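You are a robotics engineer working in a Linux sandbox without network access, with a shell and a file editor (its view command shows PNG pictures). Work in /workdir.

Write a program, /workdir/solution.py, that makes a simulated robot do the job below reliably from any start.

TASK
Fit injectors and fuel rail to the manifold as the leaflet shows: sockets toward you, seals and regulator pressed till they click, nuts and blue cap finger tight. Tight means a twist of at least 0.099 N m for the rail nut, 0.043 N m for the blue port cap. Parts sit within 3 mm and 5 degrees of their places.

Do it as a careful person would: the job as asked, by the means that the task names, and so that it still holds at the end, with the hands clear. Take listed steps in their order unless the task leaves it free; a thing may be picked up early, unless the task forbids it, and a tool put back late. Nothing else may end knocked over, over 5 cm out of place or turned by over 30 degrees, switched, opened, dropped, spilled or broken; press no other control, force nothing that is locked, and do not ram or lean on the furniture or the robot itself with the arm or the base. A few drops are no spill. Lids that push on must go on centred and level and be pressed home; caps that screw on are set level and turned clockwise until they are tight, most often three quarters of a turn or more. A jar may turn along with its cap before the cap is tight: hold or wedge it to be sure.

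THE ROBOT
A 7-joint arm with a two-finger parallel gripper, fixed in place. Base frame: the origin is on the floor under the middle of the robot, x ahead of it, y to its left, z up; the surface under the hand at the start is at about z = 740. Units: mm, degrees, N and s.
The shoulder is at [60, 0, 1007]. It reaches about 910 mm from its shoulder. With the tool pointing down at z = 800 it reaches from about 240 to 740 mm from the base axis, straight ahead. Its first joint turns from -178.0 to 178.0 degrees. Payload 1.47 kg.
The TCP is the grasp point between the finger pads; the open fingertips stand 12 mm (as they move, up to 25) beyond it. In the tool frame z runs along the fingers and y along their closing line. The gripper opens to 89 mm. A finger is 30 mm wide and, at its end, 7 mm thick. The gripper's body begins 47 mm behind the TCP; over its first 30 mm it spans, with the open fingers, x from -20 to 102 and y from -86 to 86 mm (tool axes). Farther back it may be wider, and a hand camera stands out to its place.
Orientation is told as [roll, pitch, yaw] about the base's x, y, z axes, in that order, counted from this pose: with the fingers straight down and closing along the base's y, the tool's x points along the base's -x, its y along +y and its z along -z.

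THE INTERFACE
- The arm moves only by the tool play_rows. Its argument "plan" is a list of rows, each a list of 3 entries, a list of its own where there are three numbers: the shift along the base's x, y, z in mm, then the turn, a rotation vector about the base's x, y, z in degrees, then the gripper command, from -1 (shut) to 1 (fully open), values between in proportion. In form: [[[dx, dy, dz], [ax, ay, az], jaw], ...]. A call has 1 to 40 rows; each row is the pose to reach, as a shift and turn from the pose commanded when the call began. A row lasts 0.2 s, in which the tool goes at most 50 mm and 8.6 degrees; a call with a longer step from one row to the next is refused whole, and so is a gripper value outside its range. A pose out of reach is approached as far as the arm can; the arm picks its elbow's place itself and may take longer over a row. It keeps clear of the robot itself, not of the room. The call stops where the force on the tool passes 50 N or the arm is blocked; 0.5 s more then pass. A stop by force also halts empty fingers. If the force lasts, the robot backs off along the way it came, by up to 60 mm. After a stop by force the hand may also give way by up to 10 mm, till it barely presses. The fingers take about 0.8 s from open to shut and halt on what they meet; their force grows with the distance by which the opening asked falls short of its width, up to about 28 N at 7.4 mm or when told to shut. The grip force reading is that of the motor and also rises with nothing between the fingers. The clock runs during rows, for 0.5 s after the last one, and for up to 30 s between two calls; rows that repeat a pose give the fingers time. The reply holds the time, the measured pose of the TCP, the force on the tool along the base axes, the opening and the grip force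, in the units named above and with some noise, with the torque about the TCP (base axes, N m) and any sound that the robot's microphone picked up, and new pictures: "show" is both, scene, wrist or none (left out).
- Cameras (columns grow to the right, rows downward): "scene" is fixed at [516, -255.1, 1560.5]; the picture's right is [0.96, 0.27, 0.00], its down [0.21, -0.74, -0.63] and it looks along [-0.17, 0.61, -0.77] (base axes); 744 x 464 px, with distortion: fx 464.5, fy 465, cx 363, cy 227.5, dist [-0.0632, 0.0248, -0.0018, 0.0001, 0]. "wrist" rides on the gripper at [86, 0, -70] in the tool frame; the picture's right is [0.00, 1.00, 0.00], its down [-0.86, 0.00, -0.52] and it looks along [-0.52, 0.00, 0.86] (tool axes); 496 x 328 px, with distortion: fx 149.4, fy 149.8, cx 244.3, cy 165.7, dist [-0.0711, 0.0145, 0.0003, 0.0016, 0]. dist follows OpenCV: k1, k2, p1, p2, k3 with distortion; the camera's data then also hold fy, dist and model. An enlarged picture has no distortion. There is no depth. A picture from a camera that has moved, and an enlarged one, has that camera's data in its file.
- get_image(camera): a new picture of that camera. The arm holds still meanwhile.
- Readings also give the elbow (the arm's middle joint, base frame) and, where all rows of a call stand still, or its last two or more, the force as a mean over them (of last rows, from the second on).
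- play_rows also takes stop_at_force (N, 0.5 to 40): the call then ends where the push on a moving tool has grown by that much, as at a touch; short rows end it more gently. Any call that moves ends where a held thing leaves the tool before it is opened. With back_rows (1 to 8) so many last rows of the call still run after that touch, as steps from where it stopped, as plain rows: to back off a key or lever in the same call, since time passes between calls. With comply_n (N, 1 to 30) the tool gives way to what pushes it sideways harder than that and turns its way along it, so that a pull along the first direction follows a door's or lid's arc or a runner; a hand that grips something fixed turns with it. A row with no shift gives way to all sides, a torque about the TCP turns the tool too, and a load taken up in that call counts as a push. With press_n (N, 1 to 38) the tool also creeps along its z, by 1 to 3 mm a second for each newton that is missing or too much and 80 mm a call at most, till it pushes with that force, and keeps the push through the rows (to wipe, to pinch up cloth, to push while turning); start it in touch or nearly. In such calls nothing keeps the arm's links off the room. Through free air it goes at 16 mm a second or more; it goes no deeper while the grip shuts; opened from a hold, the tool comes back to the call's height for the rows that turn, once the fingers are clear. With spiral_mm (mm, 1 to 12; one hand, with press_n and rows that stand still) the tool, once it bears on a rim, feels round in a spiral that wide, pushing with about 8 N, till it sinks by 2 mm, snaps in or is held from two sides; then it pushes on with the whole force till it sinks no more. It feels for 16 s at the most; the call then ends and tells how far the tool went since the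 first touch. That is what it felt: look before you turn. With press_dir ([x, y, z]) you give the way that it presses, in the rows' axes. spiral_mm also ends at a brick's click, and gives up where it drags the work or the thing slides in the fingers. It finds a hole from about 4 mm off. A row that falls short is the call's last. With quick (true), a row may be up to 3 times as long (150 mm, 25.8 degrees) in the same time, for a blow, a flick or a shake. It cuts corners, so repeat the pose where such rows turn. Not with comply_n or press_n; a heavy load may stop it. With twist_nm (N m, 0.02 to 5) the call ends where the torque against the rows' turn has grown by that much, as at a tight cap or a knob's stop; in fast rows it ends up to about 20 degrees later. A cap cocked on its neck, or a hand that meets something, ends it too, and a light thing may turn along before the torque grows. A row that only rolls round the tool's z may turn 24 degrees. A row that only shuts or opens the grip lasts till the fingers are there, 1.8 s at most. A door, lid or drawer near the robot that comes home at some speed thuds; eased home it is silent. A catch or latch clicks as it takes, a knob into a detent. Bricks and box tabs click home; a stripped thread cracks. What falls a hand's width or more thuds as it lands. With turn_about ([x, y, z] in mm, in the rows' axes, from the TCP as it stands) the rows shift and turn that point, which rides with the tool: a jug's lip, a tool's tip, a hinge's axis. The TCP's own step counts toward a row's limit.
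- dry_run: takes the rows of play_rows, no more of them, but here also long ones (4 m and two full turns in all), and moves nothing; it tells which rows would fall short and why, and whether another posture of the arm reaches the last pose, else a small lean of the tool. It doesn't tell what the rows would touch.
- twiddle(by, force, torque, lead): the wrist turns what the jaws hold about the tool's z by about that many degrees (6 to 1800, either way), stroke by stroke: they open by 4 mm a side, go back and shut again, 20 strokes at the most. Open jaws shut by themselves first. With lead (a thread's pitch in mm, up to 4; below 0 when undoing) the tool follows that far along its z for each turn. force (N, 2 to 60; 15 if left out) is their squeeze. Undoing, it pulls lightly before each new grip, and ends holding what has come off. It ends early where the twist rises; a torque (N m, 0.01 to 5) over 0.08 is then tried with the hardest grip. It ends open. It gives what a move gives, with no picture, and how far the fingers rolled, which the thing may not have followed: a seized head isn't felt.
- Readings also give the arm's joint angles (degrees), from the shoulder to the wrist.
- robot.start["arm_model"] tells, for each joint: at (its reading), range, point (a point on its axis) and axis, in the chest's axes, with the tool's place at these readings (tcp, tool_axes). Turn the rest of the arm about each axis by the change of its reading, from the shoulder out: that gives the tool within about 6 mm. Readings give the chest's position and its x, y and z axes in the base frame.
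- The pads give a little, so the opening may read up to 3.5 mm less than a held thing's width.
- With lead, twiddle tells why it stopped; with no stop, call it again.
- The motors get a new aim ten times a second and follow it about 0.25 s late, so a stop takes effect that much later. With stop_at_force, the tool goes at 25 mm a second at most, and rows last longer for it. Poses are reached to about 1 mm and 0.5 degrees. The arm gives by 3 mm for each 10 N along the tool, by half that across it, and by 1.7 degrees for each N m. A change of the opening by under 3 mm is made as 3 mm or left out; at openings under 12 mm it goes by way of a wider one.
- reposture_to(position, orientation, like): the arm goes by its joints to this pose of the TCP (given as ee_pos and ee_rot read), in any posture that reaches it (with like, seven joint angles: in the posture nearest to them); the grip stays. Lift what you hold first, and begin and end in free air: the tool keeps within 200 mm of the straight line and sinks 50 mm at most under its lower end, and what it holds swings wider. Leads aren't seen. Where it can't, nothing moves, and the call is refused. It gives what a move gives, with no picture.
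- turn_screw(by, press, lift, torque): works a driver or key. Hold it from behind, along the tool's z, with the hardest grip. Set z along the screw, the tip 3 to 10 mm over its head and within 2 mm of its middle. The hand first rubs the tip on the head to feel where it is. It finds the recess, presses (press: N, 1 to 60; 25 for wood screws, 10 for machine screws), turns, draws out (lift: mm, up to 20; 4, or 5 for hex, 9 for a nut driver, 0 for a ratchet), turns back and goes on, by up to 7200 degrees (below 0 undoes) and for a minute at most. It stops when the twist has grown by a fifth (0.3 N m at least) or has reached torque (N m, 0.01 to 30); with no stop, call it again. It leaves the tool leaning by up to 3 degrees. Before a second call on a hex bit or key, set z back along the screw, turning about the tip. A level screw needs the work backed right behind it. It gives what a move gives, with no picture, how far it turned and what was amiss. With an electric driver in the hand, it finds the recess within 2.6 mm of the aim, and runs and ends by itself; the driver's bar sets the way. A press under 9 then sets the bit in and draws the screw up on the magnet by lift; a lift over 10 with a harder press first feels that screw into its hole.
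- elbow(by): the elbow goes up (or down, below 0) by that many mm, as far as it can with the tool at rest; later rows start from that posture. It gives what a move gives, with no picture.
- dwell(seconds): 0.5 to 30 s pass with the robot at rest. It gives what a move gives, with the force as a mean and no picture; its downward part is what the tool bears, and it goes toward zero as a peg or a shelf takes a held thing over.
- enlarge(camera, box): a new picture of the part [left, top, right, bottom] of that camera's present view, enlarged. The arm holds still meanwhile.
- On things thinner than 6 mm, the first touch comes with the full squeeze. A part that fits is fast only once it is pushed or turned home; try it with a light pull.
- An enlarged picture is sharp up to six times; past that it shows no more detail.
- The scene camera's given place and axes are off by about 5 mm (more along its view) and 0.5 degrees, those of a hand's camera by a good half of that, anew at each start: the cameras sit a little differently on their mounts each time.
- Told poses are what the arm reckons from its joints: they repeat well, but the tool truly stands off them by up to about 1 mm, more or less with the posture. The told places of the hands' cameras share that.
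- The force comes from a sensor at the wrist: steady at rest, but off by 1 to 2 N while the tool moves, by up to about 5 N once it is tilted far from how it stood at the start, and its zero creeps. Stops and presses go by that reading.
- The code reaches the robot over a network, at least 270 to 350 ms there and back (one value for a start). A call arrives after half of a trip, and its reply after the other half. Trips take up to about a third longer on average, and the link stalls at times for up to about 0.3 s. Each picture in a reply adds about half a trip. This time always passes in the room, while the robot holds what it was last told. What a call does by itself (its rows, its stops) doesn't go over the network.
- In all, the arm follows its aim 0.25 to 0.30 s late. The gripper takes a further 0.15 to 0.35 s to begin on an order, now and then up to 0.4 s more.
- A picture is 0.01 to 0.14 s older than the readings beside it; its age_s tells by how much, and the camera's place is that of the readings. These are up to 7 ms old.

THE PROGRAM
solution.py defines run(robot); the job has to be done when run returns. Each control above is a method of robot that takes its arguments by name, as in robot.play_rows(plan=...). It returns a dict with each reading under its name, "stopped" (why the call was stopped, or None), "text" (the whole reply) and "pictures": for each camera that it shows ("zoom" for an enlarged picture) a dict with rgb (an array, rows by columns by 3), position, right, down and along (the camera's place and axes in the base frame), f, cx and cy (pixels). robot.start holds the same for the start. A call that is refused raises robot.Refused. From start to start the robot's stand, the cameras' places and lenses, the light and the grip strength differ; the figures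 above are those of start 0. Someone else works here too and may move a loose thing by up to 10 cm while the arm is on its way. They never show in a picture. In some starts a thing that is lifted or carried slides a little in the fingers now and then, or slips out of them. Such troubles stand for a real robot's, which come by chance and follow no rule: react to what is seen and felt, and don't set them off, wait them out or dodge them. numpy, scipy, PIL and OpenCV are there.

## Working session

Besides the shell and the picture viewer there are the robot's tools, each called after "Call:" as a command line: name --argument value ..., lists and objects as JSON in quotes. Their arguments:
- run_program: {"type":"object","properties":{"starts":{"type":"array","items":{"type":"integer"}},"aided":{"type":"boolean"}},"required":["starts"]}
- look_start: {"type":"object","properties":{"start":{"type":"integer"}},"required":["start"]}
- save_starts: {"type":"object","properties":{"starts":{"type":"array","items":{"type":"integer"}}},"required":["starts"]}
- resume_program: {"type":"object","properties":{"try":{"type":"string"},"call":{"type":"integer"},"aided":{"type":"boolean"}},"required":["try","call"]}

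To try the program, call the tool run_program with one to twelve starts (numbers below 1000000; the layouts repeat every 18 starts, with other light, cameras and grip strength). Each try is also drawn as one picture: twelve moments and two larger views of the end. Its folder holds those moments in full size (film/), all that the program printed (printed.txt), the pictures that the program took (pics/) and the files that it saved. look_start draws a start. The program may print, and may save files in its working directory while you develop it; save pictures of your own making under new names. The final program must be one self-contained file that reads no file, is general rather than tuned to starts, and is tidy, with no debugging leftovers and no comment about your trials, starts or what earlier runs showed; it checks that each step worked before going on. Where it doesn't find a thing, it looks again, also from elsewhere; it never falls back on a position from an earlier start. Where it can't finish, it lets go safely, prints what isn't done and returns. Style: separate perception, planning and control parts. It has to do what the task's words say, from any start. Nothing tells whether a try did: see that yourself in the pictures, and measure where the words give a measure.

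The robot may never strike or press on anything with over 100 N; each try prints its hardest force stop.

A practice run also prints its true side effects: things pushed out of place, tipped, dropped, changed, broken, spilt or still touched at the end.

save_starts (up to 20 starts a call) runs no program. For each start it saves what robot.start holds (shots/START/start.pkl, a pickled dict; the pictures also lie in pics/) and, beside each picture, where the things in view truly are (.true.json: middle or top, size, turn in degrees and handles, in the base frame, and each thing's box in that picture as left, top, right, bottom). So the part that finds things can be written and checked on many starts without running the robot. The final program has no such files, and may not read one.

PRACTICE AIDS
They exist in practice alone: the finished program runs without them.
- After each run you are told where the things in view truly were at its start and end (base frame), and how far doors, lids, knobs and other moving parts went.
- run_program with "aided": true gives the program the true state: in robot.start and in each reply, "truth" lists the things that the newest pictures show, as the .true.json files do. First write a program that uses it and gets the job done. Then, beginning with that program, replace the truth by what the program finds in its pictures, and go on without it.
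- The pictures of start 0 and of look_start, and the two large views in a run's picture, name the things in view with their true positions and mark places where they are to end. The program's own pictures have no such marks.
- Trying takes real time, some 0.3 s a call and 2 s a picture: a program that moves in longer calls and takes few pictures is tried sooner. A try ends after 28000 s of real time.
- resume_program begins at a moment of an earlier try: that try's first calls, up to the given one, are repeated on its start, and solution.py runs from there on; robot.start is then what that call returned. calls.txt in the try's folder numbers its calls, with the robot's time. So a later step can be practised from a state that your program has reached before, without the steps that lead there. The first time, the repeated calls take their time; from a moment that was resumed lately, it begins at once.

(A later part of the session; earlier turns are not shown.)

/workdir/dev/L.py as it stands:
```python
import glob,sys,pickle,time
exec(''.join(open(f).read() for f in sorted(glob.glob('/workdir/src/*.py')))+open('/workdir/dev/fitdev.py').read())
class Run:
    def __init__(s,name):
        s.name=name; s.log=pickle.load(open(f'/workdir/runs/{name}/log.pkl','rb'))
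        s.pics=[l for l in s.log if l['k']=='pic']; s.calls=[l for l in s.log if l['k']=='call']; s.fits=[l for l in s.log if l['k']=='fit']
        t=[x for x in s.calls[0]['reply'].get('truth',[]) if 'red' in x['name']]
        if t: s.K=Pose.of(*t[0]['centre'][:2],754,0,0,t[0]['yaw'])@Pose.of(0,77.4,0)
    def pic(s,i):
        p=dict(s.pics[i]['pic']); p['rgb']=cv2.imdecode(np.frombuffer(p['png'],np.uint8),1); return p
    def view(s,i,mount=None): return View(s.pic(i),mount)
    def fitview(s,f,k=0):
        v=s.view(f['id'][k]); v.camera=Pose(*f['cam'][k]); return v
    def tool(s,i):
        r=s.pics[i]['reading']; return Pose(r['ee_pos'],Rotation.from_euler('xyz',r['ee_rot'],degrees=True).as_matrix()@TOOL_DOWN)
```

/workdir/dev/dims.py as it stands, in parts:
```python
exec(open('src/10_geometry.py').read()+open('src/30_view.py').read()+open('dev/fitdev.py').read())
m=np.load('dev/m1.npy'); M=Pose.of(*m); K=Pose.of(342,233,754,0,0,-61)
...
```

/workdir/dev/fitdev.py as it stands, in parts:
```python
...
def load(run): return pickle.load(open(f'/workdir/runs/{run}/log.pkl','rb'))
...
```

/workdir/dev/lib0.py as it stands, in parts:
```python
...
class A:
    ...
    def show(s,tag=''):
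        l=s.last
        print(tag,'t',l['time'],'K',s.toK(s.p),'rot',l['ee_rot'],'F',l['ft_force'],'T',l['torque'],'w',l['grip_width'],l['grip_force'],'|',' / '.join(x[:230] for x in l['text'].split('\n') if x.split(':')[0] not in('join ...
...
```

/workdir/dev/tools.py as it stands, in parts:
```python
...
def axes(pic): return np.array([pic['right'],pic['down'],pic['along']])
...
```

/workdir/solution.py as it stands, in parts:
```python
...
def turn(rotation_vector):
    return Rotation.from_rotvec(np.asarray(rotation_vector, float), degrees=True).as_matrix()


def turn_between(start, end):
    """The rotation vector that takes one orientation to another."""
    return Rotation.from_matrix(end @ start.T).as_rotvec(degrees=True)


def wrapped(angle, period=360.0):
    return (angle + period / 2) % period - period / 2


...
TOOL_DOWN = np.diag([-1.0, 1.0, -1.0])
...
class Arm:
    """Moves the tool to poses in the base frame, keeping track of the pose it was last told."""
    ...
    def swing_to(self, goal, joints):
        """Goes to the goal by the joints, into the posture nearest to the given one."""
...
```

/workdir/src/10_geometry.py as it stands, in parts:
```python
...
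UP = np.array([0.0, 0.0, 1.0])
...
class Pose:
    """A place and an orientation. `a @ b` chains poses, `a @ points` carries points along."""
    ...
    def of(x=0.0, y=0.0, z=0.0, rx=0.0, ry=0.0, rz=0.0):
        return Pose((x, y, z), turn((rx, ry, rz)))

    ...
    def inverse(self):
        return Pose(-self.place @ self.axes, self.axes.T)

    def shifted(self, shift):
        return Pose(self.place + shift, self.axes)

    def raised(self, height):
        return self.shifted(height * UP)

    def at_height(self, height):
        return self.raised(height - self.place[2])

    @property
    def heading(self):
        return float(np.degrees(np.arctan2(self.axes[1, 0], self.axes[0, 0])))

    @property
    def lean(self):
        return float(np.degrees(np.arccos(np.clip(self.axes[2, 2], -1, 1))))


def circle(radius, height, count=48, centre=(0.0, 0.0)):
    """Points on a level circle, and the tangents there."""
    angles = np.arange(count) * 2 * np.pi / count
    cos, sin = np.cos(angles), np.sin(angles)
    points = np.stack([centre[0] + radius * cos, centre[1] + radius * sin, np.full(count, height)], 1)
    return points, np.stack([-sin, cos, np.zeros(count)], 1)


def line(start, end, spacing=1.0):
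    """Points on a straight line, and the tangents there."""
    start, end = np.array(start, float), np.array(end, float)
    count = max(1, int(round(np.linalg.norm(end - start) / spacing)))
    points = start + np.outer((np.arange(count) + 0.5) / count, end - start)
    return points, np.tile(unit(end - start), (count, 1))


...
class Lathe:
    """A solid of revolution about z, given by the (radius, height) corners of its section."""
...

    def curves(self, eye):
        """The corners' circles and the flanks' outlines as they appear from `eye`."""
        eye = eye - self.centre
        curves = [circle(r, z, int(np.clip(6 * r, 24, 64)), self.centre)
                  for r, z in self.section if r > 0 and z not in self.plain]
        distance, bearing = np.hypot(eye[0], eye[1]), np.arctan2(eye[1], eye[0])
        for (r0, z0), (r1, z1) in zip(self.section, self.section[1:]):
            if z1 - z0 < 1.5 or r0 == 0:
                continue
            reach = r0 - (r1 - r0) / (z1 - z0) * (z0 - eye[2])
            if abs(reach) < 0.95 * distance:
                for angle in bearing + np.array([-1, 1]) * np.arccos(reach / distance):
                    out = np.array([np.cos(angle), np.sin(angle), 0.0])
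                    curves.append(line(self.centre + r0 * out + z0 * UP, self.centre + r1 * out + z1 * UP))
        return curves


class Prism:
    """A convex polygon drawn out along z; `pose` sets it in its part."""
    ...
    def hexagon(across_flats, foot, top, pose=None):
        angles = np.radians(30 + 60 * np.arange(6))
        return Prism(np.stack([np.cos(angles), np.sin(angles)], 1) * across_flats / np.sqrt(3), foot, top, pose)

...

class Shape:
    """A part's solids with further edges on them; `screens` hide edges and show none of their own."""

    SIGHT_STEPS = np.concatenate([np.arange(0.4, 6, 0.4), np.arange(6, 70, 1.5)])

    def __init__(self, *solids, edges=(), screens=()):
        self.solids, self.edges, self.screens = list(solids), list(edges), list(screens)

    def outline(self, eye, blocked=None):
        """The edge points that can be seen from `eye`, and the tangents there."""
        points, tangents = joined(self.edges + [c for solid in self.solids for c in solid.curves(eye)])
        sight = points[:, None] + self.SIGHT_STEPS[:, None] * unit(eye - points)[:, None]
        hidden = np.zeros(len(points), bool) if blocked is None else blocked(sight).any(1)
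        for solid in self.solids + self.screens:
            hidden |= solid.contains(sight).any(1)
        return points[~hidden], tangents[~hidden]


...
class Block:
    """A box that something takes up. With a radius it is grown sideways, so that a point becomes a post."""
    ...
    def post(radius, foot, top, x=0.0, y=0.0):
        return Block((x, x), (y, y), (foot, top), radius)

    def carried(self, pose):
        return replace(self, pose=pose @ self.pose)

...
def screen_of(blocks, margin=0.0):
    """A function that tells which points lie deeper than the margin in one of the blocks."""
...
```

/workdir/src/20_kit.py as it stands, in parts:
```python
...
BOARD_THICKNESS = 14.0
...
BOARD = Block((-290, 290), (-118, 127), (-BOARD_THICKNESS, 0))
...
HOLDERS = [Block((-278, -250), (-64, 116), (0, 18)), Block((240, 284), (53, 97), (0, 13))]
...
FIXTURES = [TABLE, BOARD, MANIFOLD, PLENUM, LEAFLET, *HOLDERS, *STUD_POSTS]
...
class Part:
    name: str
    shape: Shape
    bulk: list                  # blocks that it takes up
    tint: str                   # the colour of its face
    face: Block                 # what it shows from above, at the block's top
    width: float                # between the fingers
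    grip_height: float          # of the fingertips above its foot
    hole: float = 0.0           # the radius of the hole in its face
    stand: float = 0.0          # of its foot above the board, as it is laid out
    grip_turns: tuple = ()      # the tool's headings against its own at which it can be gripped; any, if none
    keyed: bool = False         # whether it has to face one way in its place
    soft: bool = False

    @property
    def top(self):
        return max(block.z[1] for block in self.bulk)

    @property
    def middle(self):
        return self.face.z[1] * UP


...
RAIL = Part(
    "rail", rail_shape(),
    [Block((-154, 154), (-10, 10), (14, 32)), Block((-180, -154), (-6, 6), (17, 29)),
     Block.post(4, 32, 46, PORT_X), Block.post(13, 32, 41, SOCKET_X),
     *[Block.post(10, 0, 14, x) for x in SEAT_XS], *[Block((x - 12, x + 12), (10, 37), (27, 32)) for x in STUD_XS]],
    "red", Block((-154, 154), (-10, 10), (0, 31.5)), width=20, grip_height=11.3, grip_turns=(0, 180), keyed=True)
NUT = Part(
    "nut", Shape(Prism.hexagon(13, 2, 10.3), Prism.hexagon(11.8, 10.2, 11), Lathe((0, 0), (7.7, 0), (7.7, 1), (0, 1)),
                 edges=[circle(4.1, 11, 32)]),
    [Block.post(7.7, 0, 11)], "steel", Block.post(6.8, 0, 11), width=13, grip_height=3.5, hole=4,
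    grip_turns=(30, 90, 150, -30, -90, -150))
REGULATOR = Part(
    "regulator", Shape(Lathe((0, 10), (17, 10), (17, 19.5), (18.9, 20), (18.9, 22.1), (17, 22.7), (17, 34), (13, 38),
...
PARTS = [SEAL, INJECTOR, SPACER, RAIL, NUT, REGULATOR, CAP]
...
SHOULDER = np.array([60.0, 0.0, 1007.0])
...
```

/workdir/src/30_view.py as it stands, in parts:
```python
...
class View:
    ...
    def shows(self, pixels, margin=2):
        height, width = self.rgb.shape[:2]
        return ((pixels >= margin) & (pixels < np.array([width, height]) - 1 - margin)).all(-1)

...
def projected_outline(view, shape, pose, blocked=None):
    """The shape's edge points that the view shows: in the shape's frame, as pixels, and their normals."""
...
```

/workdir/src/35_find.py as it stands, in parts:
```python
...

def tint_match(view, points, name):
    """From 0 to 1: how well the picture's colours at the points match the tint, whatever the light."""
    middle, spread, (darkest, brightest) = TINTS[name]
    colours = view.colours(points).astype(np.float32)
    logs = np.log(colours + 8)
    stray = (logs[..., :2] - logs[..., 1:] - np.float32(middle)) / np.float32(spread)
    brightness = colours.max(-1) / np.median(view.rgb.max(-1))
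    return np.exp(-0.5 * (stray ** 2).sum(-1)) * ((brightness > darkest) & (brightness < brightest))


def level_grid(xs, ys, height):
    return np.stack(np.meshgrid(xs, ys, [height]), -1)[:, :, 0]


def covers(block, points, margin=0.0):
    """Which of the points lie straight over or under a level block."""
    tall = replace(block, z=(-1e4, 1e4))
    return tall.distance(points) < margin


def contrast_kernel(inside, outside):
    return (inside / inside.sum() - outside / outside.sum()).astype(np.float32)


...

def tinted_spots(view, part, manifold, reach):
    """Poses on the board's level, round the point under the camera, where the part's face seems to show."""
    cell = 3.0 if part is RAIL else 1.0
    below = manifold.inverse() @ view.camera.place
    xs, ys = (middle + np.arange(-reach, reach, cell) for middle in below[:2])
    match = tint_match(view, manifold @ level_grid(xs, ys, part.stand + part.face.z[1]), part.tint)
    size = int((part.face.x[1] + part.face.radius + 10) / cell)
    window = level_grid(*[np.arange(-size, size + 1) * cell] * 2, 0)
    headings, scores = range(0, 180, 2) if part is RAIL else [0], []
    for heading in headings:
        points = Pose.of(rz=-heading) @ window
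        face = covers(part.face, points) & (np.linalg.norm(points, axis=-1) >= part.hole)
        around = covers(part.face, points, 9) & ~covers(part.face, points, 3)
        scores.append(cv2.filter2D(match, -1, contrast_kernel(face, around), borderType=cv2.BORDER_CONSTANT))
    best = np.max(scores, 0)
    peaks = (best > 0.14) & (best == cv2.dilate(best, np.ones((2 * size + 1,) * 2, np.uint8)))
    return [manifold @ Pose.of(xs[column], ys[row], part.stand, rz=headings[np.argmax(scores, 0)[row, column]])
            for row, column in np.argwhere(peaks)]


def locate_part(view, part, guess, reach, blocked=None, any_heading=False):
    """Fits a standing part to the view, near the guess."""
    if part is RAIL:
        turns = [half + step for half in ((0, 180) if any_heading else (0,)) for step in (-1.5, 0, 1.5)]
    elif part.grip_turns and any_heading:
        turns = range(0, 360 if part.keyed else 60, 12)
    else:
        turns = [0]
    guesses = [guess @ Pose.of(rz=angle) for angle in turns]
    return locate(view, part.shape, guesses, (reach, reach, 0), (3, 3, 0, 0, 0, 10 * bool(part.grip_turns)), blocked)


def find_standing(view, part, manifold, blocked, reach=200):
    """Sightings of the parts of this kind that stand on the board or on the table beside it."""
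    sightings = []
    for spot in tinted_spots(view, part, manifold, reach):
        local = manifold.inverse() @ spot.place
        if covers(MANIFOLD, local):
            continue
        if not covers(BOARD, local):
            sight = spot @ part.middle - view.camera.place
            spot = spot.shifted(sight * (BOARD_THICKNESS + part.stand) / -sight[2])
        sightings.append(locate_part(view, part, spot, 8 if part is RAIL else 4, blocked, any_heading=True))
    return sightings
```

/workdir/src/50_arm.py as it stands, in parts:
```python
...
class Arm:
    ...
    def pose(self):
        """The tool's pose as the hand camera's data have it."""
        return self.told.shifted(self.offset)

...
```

View /workdir/v/m.png

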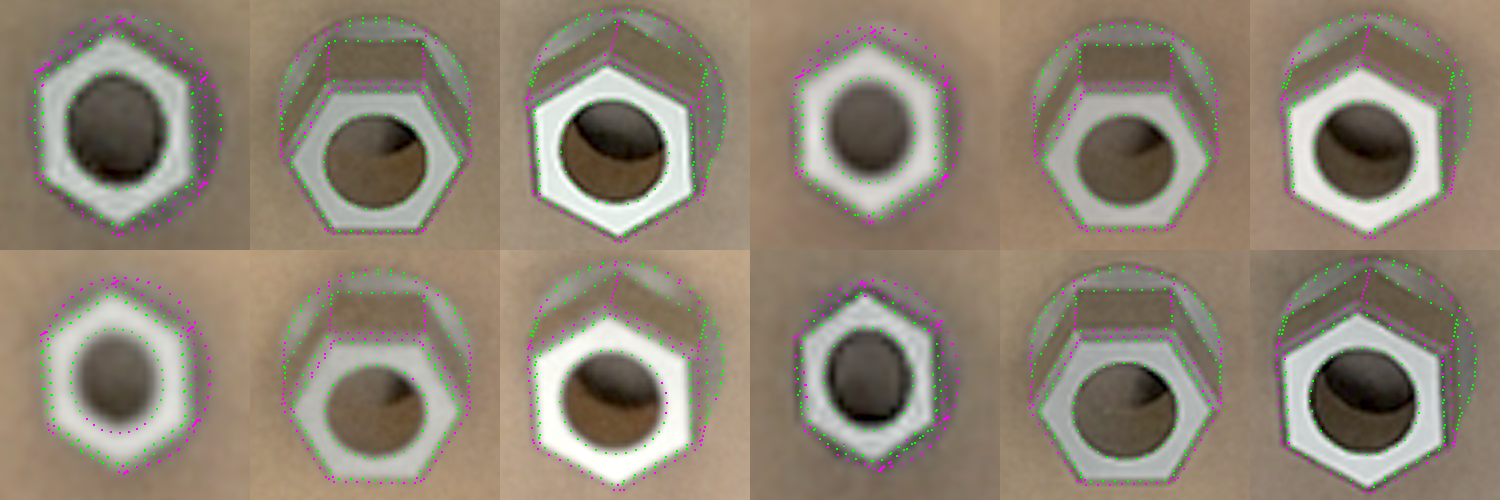

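```bash
cd /workdir; python - <<'E'
import re
s=open('src/20_kit.py').read()
a=s.index('NUT = Part('); b=s.index('REGULATOR = Part(')
s=s[:a]+'''NUT = Part(
    "nut", Shape(Lathe((0, 0), (7.7, 0), (7.7, 1), (0, 1), plain=(0,)), screens=[Prism.hexagon(13, 1, 10.3)],
                 edges=[circle(4.1, 11, 40), *Prism.hexagon(11.8, 0, 11).rim(11), *Prism.hexagon(13, 0, 2).rim(2)]),
    [Block.post(7.7, 0, 11)], "steel", Block.post(6.2, 0, 11), width=13, grip_height=3.5, hole=4.2,
    grip_turns=(30, 90, 150, -30, -90, -150))
'''+s[b:]
s=s.replace('''    @property
    def top(self):
        return max(block.z[1] for block in self.bulk)

    @property
    def middle(self):
        return self.face.z[1] * UP
''','''    @property
    def top(self):
        return max(block.z[1] for block in self.bulk)

    @property
    def face_height(self):
        return self.face.z[1]
''')
open('src/20_kit.py','w').write(s)
s=open('src/10_geometry.py').read()
a=s.index('    def curves(self, eye):\n        curves = []\n        for a, b in zip(self.corners'); b=s.index('class Shape:')
s=s[:a]+'''    def rim(self, height):
        return [line((*a, height), (*b, height)) for a, b in zip(self.corners, np.roll(self.corners, -1, 0))]

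    def curves(self, eye):
        curves = self.rim(self.foot) + self.rim(self.top) + [line((*a, self.foot), (*a, self.top)) for a in self.corners]
        return [(self.pose @ points, tangents @ self.pose.axes.T) for points, tangents in curves]


'''+s[b:]
open('src/10_geometry.py','w').write(s)
s=open('src/35_find.py').read()
a=s.index('def tinted_spots'); b=s.index('def locate_part')
s=s[:a]+'''def face_pattern(part, heading=0.0):
    """A level grid round the part's face, with weights that reward its tint on the face and nowhere else."""
    size = int((part.face.x[1] + part.face.radius + 10) / part.grain)
    grid = level_grid(*[np.arange(-size, size + 1) * part.grain] * 2, part.face_height)
    points = Pose.of(rz=-heading) @ grid
    face = covers(part.face, points) & (np.linalg.norm(points[..., :2], axis=-1) >= part.hole)
    return grid, contrast_kernel(face, covers(part.face, points, 9) & ~covers(part.face, points, 3))


def face_contrast(view, part, pose):
    grid, weights = face_pattern(part)
    return float((tint_match(view, pose @ grid, part.tint) * weights).sum())


def tinted_spots(view, part, manifold, reach):
    """Poses on the board, round the point under the camera, where the part's face seems to show."""
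    below = manifold.inverse() @ view.camera.place
    xs, ys = (middle + np.arange(-reach, reach, part.grain) for middle in below[:2])
    match = tint_match(view, manifold @ level_grid(xs, ys, part.stand + part.face_height), part.tint)
    headings = range(0, 180, 2) if part is RAIL else [0]
    kernels = [face_pattern(part, heading)[1] for heading in headings]
    scores = np.array([cv2.filter2D(match, -1, kernel, borderType=cv2.BORDER_CONSTANT) for kernel in kernels])
    best = scores.max(0)
    peaks = (best > LEAST_CONTRAST) & (best == cv2.dilate(best, np.ones(kernels[0].shape, np.uint8)))
    return [manifold @ Pose.of(xs[column], ys[row], part.stand, rz=headings[scores[:, row, column].argmax()])
            for row, column in np.argwhere(peaks)]


'''+s[b:]
a=s.index('def find_standing')
s=s[:a]+'''def in_plain_view(view, part, pose, blocked):
    """Whether the picture holds nearly all of the part, with little in front of it."""
    whole = projected_outline(view, part.shape, pose)[1]
    return view.shows(projected_outline(view, part.shape, pose, blocked)[1]).sum() > 0.8 * len(whole)


def find_standing(view, part, manifold, blocked, reach=220):
    """Sightings of the parts of this kind that stand on the board or on the table beside it."""
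    sightings = []
    for spot in tinted_spots(view, part, manifold, reach):
        if not covers(BOARD, manifold.inverse() @ spot.place):
            sight = spot.raised(part.face_height).place - view.camera.place
            spot = spot.shifted(sight * (BOARD_THICKNESS + part.stand) / -sight[2])
        if in_plain_view(view, part, spot, blocked):
            sighting = locate_part(view, part, spot, 4 * part.grain, blocked, any_heading=True)
            if sighting.support > LEAST_SUPPORT and face_contrast(view, part, sighting.pose) > LEAST_CONTRAST:
                sightings.append(sighting)
    return sightings
'''
s=s.replace('''def tint_match(view''','''LEAST_CONTRAST = 0.14
LEAST_SUPPORT = 0.3


def tint_match(view''').replace('}\n\n\nLEAST','}\nLEAST')
open('src/35_find.py','w').write(s)
s=open('src/20_kit.py').read()
s=s.replace('''    soft: bool = False
''','''    soft: bool = False
    grain: float = 1.0          # how finely to look for its face
''').replace('grip_turns=(0, 180), keyed=True)','grip_turns=(0, 180), keyed=True,\n    grain=2.5)')
open('src/20_kit.py','w').write(s)
E
cat > /tmp/a.py <<'E'
exec(open('/workdir/dev/L.py').read())
TR={'seal':[(-207,-49+50*i) for i in range(4)],'injector':[(-264,-49+50*i) for i in range(4)],'spacer':[(205,50),(205,100)],'nut':[(207,-49),(207,1)],'rail':[(0,-90)],'regulator':[(262,75)],'blue cap':[(258,-15)]}
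good={k:[] for k in TR}; bad={k:[] for k in TR}
for s in (2,5,7,10):
    R=Run(f'013_start{s}'); M=Pose.of(*np.load(f'/workdir/dev/m_{s}.npy')[:6])
    blocked=screen_of([b.carried(R.K) for b in FIXTURES if b not in HOLDERS],1.5)
    for i in (16,17,19,22,23):
        v=R.view(i,M); t=time.time(); out=[]
        for p in PARTS:
            for S in find_standing(v,p,R.K,blocked):
                l=R.K.inverse()@S.pose; c=face_contrast(v,p,S.pose)
                (good if min(np.hypot(*(l.place[:2]-q)) for q in TR[p.name])<6 else bad)[p.name].append((round(S.support,2),round(c,2),*l.place[:2].round(),i))
for k in TR:
    g=np.array(good[k]); print(k,len(g),'support',np.percentile(g[:,0],[0,20,50]),'contrast',np.percentile(g[:,1],[0,20,50]),'bad',len(bad[k]),np.array(sorted(bad[k],key=lambda b:-b[0]*b[1])[:4]).tolist())
E
python /tmp/a.py
```

```text
seal 37 support [0.54 0.57 0.6 ] contrast [0.68 0.74 0.77] bad 6 [[0.3, 0.31, -268.0, 40.0, 22.0], [0.3, 0.3, -267.0, 42.0, 22.0], [0.35, 0.21, -271.0, -65.0, 23.0], [0.33, 0.19, -271.0, -64.0, 23.0]]
injector 28 support [0.59 0.64 0.67] contrast [0.31 0.34 0.36] bad 0 []
spacer 13 support [0.6  0.73 0.75] contrast [0.84 0.87 0.92] bad 5 [[0.37, 0.2, 208.0, -48.0, 16.0], [0.33, 0.21, 205.0, -42.0, 16.0], [0.33, 0.19, 192.0, -42.0, 19.0], [0.36, 0.14, 207.0, -41.0, 17.0]]
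nut 24 support [0.35 0.46 0.53] contrast [0.65 0.83 0.89] bad 33 [[0.31, 0.9, -272.0, -64.0, 22.0], [0.35, 0.79, -273.0, -63.0, 22.0], [0.34, 0.77, -273.0, -60.0, 22.0], [0.36, 0.68, -272.0, -0.0, 22.0]]
rail 4 support [0.63 0.64 0.65] contrast [0.76 0.77 0.79] bad 4 [[0.34, 0.43, 132.0, -91.0, 16.0], [0.32, 0.37, 133.0, -92.0, 16.0], [0.31, 0.38, 130.0, -91.0, 16.0], [0.3, 0.38, 131.0, -90.0, 16.0]]
regulator 8 support [0.78 0.8  0.81] contrast [0.72 0.81 0.83] bad 0 []
blue cap 8 support [0.8  0.82 0.84] contrast [0.67 0.73 0.79] bad 1 [[0.41, 0.17, 378.0, 131.0, 16.0]]
```

```bash
cd /workdir; cat > /tmp/a.py <<'E'
import json,numpy as np
for s in range(18):
    T=json.load(open(f'/workdir/shots/{s}/pics/000_scene.true.json'))
    T=T if isinstance(T,list) else T.get('things',T)
    d=[(round(np.hypot(t['centre'][0]-60,t['centre'][1])),t['name'][:10]) for t in T]
    r=[t for t in T if 'red' in t['name']]
    print(s,r[0]['centre'][:2] if r else None,r[0]['yaw'] if r else None,min(d),max(d),len(T))
E
python /tmp/a.py
```

```text
0 [342.0, 233.0] -61.0 (366, 'red fuel r') (627, 'yellow inj') 15
1 [371.0, -112.0] -106.0 (331, 'red fuel r') (561, 'pressure r') 16
2 [442.0, 233.0] -61.0 (447, 'red fuel r') (681, 'yellow inj') 16
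3 [441.0, 283.0] -61.0 (475, 'red fuel r') (722, 'yellow inj') 16
4 [392.0, 233.0] -61.0 (406, 'red fuel r') (653, 'yellow inj') 16
5 [342.0, 333.0] -61.0 (436, 'red fuel r') (716, 'yellow inj') 16
6 [442.0, 333.0] -61.0 (507, 'red fuel r') (764, 'yellow inj') 15
7 [342.0, 233.0] -61.0 (366, 'red fuel r') (627, 'yellow inj') 16
8 [371.0, -112.0] -106.0 (331, 'red fuel r') (560, 'pressure r') 15
9 [441.0, 233.0] -61.0 (447, 'red fuel r') (681, 'yellow inj') 16
10 [442.0, 283.0] -61.0 (475, 'red fuel r') (722, 'yellow inj') 15
11 [392.0, 233.0] -61.0 (406, 'red fuel r') (653, 'yellow inj') 15
12 [342.0, 333.0] -61.0 (436, 'red fuel r') (716, 'yellow inj') 16
13 [442.0, 333.0] -61.0 (507, 'red fuel r') (764, 'yellow inj') 15
14 [392.0, 233.0] -61.0 (406, 'red fuel r') (653, 'yellow inj') 16
15 [342.0, 333.0] -61.0 (436, 'red fuel r') (716, 'yellow inj') 15
16 [442.0, 333.0] -61.0 (507, 'red fuel r') (764, 'yellow inj') 16
17 [442.0, 333.0] -61.0 (507, 'red fuel r') (764, 'yellow inj') 16
```

```bash
cd /workdir; cat > dev/x2.py <<'E'
def tool_axes(heading, pitch=0.0, roll=0.0):
    return turn((0, 0, heading - 180)) @ TOOL_DOWN @ turn((roll, pitch, 0))
def run(robot):
    print(robot.start['arm_model'])
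    arm=Arm(robot); K=Pose.of(442,333,754,0,0,-61)@Pose.of(0,77.4,0)
    g=K@Pose((0,-70,280),tool_axes(90)); az=float(np.degrees(np.arctan2(g.place[1],g.place[0]-60)))
    arm.swing_to(g,[az,0,0,100,0,80,wrapped(az-K.heading-90)])
    for z in (63,140):
      for p in (0,5,10,15,20,25,30):
        goal=K@Pose((-264,101,z),tool_axes(90,p))
        r=robot.dry_run(plan=[[(goal.place-arm.aim.place).tolist(),turn_between(arm.aim.axes,goal.axes).tolist(),0]])
        print(z,p,r['text'][:330].replace('\n',' / '))
    print({k:v for k,v in r.items() if k!='text'})
E
cat src/10* src/20* src/30* src/35* src/50* dev/x2.py > solution.py
```

```text
(no output)
```

Call:
run_program --starts '[6]' --aided true

```text
start 6: the program ran to its end; ended at 11 s after 16 calls; force stops 0; side effects: none; picture: runs/014_start6/film.png
truly, at the start (base frame, mm): yellow injector middle [334.0, 575.0, 790.0], turned -61.0 degrees; yellow injector middle [377.0, 599.0, 790.0], turned -61.0 degrees; yellow injector middle [421.0, 624.0, 790.0], turned -61.0 degrees; yellow injector middle [465.0, 648.0, 790.0], turned -61.0 degrees; rail spacer middle [654.0, 216.0, 769.0], turned -61.0 degrees; rail spacer middle [697.0, 240.0, 769.0], turned -61.0 degrees; red fuel rail middle [442.0, 333.0, 777.0], turned -61.0 degrees; black injector seal middle [367.0, 529.0, 760.0], turned -61.0 degrees; black injector seal middle [411.0, 553.0, 760.0], turned -61.0 degrees; black injector seal middle [454.0, 577.0, 760.0], turned -61.0 degrees; black injector seal middle [498.0, 601.0, 760.0], turned -61.0 degrees; rail nut middle [567.0, 166.0, 759.0], turned -61.0 degrees; rail nut middle [611.0, 190.0, 759.0], turned -61.0 degrees; pressure regulator middle [703.0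, 178.0, 780.0], turned -61.0 degrees; blue port cap middle [622.0, 138.0, 761.0], turned -61.0 degrees
truly, at the end (base frame, mm): yellow injector middle [334.0, 575.0, 790.0], turned -61.0 degrees; yellow injector middle [377.0, 599.0, 790.0], turned -61.0 degrees; yellow injector middle [421.0, 624.0, 790.0], turned -61.0 degrees; yellow injector middle [465.0, 648.0, 790.0], turned -61.0 degrees; rail spacer middle [654.0, 216.0, 769.0], turned -61.0 degrees; rail spacer middle [697.0, 240.0, 769.0], turned -61.0 degrees; red fuel rail middle [442.0, 333.0, 777.0], turned -61.0 degrees; black injector seal middle [367.0, 529.0, 760.0], turned -61.0 degrees; black injector seal middle [411.0, 553.0, 760.0], turned -61.0 degrees; black injector seal middle [454.0, 577.0, 760.0], turned -61.0 degrees; black injector seal middle [498.0, 601.0, 760.0], turned -61.0 degrees; rail nut middle [567.0, 166.0, 759.0], turned -61.0 degrees; rail nut middle [611.0, 190.0, 759.0], turned -61.0 degrees; pressure regulator middle [703.0, 178.0, 780.0], turned -61.0 degrees; blue port cap middle [622.0, 138.0, 761.0], turned -61.0 degrees; inlet manifold middle [537.0, 386.0, 830.0], turned -61.0 degrees
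 every row is in reach
140 20 every row is in reach
140 25 every row is in reach
140 30 every row is in reach
{'stopped': None, 'every row is in reach': '', 'truth': [{'name': 'yellow injector', 'centre': [334.0, 575.0, 790.0], 'size': [21.0, 34.0, 68.0], 'yaw': -61.0, 'tilt': 0, 'foot_top_z': [756.0, 824.0]}, {'name': 'yellow injector', 'centre': [377.0, 599.0, 790.0], 'size': [21.0, 34.0, 68.0], 'yaw': -61.0, 'tilt': 0, 'foot_top_z': [756.0, 824.0]}, {'name': 'yellow injector', 'centre': [421.0, 624.0, 790.0], 'size': [21.0, 34.0, 68.0], 'yaw': -61.0, 'tilt': 0, 'foot_top_z': [756.0, 824.0]}, {'name': 'yellow injector', 'centre': [465.0, 648.0, 790.0], 'size': [21.0, 34.0, 68.0], 'yaw': -61.0, 'tilt': 0, 'foot_top_z': [756.0, 824.0]}, {'name': 'rail spacer', 'centre': [654.0, 216.0, 769.0], 'size': [18.0, 18.0, 30.0], 'yaw': -61.0, 'tilt': 0, 'foot_top_z': [754.0, 784.0]}, {'name': 'rail spacer', 'centre': [697.0, 240.0, 769.0], 'size': [18.0, 18.0, 30.0], 'yaw': -61.0, 'tilt': 0, 'foot_top_z': [754.0, 784.0]}, {'name': 'red fuel rail', 'centre': [442.0, 333.0, 777.0], 'size': [312.0, 50.0, 46.0], 'yaw': -61.0, 'tilt': 0, 'foot_top_z': [754.0, 800.0]}, {'name': 'black injector seal', 'centre': [367.0, 529.0, 760.0], 'size': [22.0, 22.0, 12.0], 'yaw': -61.0, 'tilt': 0, 'foot_top_z': [754.0, 766.0]}, {'name': 'black injector seal', 'centre': [411.0, 553.0, 760.0], 'size': [22.0, 22.0, 12.0], 'yaw': -61.0, 'tilt': 0, 'foot_top_z': [754.0, 766.0]}, {'name': 'black injector seal', 'centre': [454.0, 577.0, 760.0], 'size': [22.0, 22.0, 12.0], 'yaw': -61.0, 'tilt': 0, 'foot_top_z': [754.0, 766.0]}, {'name': 'black injector seal', 'centre': [498.0, 601.0, 760.0], 'size': [22.0, 22.0, 12.0], 'yaw': -61.0, 'tilt': 0, 'foot_top_z': [754.0, 766.0]}, {'name': 'rail nut', 'centre': [567.0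, 166.0, 759.0], 'size': [13.0, 15.0, 11.0], 'yaw': -61.0, 'tilt': 0, 'foot_top_z': [754.0, 765.0]}, {'name': 'rail nut', 'centre': [611.0, 190.0, 759.0], 'size': [13.0, 15.0, 11.0], 'yaw': -61.0, 'tilt': 0, 'foot_top_z': [754.0, 765.0]}, {'name': 'pressure regulator', 'centre': [703.0, 178.0, 780.0], 'size': [35.0, 35.0, 48.0], 'yaw': -61.0, 'tilt': 0, 'foot_top_z': [756.0, 804.0]}, {'name': 'blue port cap', 'centre': [622.0, 138.0, 761.0], 'size': [16.0, 16.0, 15.0], 'yaw': -61.0, 'tilt': 0, 'foot_top_z': [754.0, 769.0]}, {'name': 'inlet manifold', 'centre': [537.0, 386.0, 830.0], 'size': [312.0, 132.0, 153.0], 'yaw': -61.0, 'tilt': 0, 'foot_top_z': [754.0, 907.0]}], 'pictures': {}}
```

```bash
cd /workdir; head -15 runs/014_start6/printed.txt | cut -c1-1300
```

```text
{'at': [74.03, 2.16, 0.5, 99.45, 0.0, 78.35, -105.44], 'range': [[-175.0, 175.0], [-116.0, 118.0], [-175.0, 175.0], [-3.0, 181.0], [-175.0, 175.0], [-95.0, 178.0], [-175.0, 175.0]], 'point': [[60.0, 0.0, 0.0], [60.0, 0.0, 0.0], [63.0, 10.6, 292.8], [77.0, 61.2, 290.8], [170.7, 399.5, 297.8], [170.7, 399.5, 297.8], [190.9, 472.9, 200.8]], 'axis': [[0.0, 0.0, 1.0], [-0.9614, 0.2752, 0.0], [0.0104, 0.0362, 0.9993], [-0.9638, 0.2668, 0.0003], [0.2612, 0.9441, -0.2013], [-0.9638, 0.2667, 0.0003], [-0.0001, 0.0007, -1.0]], 'slides': [False, False, False, False, False, False, False], 'tcp': [190.9, 473.0, 51.0], 'tool_axes': [[-1.0, 0.0005, 0.0001], [0.0005, 1.0, 0.0007], [-0.0001, 0.0007, -1.0]]}
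63 0 would fall short: row 1 (row 1: the arm is stretched; short by 71.0 mm and 0.0 degrees; no clear posture reaches the last pose from here; it does with the tool turned by [29.0, -8.0, 0.0] degrees about the base axes)
63 5 would fall short: row 1 (row 1: the arm is stretched; short by 43.0 mm and 1.0 degrees; no clear posture reaches the last pose from here; it does with the tool turned by [29.0, -8.0, 2.0] degrees about the base axes)
63 10 would fall short: row 1 (row 1: the arm is stretched; short by 14.0 mm and 0.0 degrees; no clear posture reaches the last pose from here; it does with the tool turned by [14.0, -4.0, 2.0] degrees about the base axes)
63 15 every row is in reach
63 20 every row is in reach
63 25 every row is in reach
63 30 every row is in reach
140 0 would fall short: row 1 (row 1: the arm is stretched; short by 82.0 mm and 0.0 degrees; no clear posture reaches the last pose from here; it does with the tool turned by [29.0, -8.0, 0.0] degrees about the base axes)
140 5 would fall short: row 1 (row 1: the arm is stretched; short by 57.0 mm and 1.0 degrees; no clear posture reaches the last pose from here; it does with the tool turned by [29.0, -8.0, 2.0] degrees about the base axes)
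140 10 would fall short: row 1 (row 1: the arm is stretched; short by 29.0 mm and 1.0 degrees; no clear posture reaches the last pose from here; it does with the tool turned by [29.0, -8.0, 4.0] degrees about the base axes)
140 15 every row is in reach
140 20 every row is in reach
140 25 every row is in reach
140 30 every row is in reach
```

```bash
cd /workdir; cat > /tmp/a.py <<'E'
exec(open('/workdir/dev/L.py').read())
def tool_axes(heading, pitch=0.0, roll=0.0):
    return turn((0, 0, heading - 180)) @ TOOL_DOWN @ turn((roll, pitch, 0))
def stretch(tool):
    along=tool.axes[:,2]; out=tool.place-247*along-SHOULDER
    return np.hypot(out@along,np.linalg.norm(np.cross(out,along))-76)
K=Pose.of(442,333,754,0,0,-61)@Pose.of(0,77.4,0)
for z in (63,140):
    print([round(stretch(K@Pose((-264,101,z),tool_axes(90,p)))) for p in (0,5,10,15,20,25,30)], (K.axes.T@(K@Pose((0,0,0),tool_axes(90,20))).axes[:,2]))
for n,p in (('seal4',(-207,101,30)),('seal4',(-207,101,105)),('seal3',(-207,51,105)),('seal2',(-207,1,105)),('seal1',(-207,-49,105)),('inj1',(-264,-49,140)),('inj2',(-264,1,140)),('reg',(262,75,130)),('spacer',(205,100,120)),('seat1',(-126,0,90)),('seat1',(-126,0,200)),('cap',(-136,0,210)),('nut',(-84,26,205)),('stud',(-84,26,230)),('survey',(-230,-70,250)),('survey',(230,-70,250))):
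    print(n,p,[round(stretch(K@Pose(p,tool_axes(90,a)))) for a in (0,5,10,15,20)])
E
python /tmp/a.py
```

```text
[695, 676, 658, 640, 624, 608, 594] [-0.    0.34 -0.94]
[706, 686, 667, 649, 631, 614, 598] [-0.    0.34 -0.94]
seal4 (-207, 101, 30) [668, 648, 629, 612, 595]
seal4 (-207, 101, 105) [674, 654, 635, 616, 598]
seal3 (-207, 51, 105) [630, 610, 591, 572, 555]
seal2 (-207, 1, 105) [586, 567, 548, 529, 512]
seal1 (-207, -49, 105) [543, 524, 506, 488, 471]
inj1 (-264, -49, 140) [581, 563, 545, 528, 511]
inj2 (-264, 1, 140) [622, 603, 584, 567, 549]
reg (262, 75, 130) [603, 582, 560, 540, 520]
spacer (205, 100, 120) [615, 593, 571, 550, 530]
seat1 (-126, 0, 90) [549, 528, 508, 489, 471]
seat1 (-126, 0, 200) [576, 555, 534, 514, 494]
cap (-136, 0, 210) [583, 562, 541, 521, 501]
nut (-84, 26, 205) [587, 566, 544, 523, 503]
stud (-84, 26, 230) [596, 575, 553, 532, 511]
survey (-230, -70, 250) [582, 564, 545, 527, 508]
survey (230, -70, 250) [505, 483, 461, 440, 418]
```

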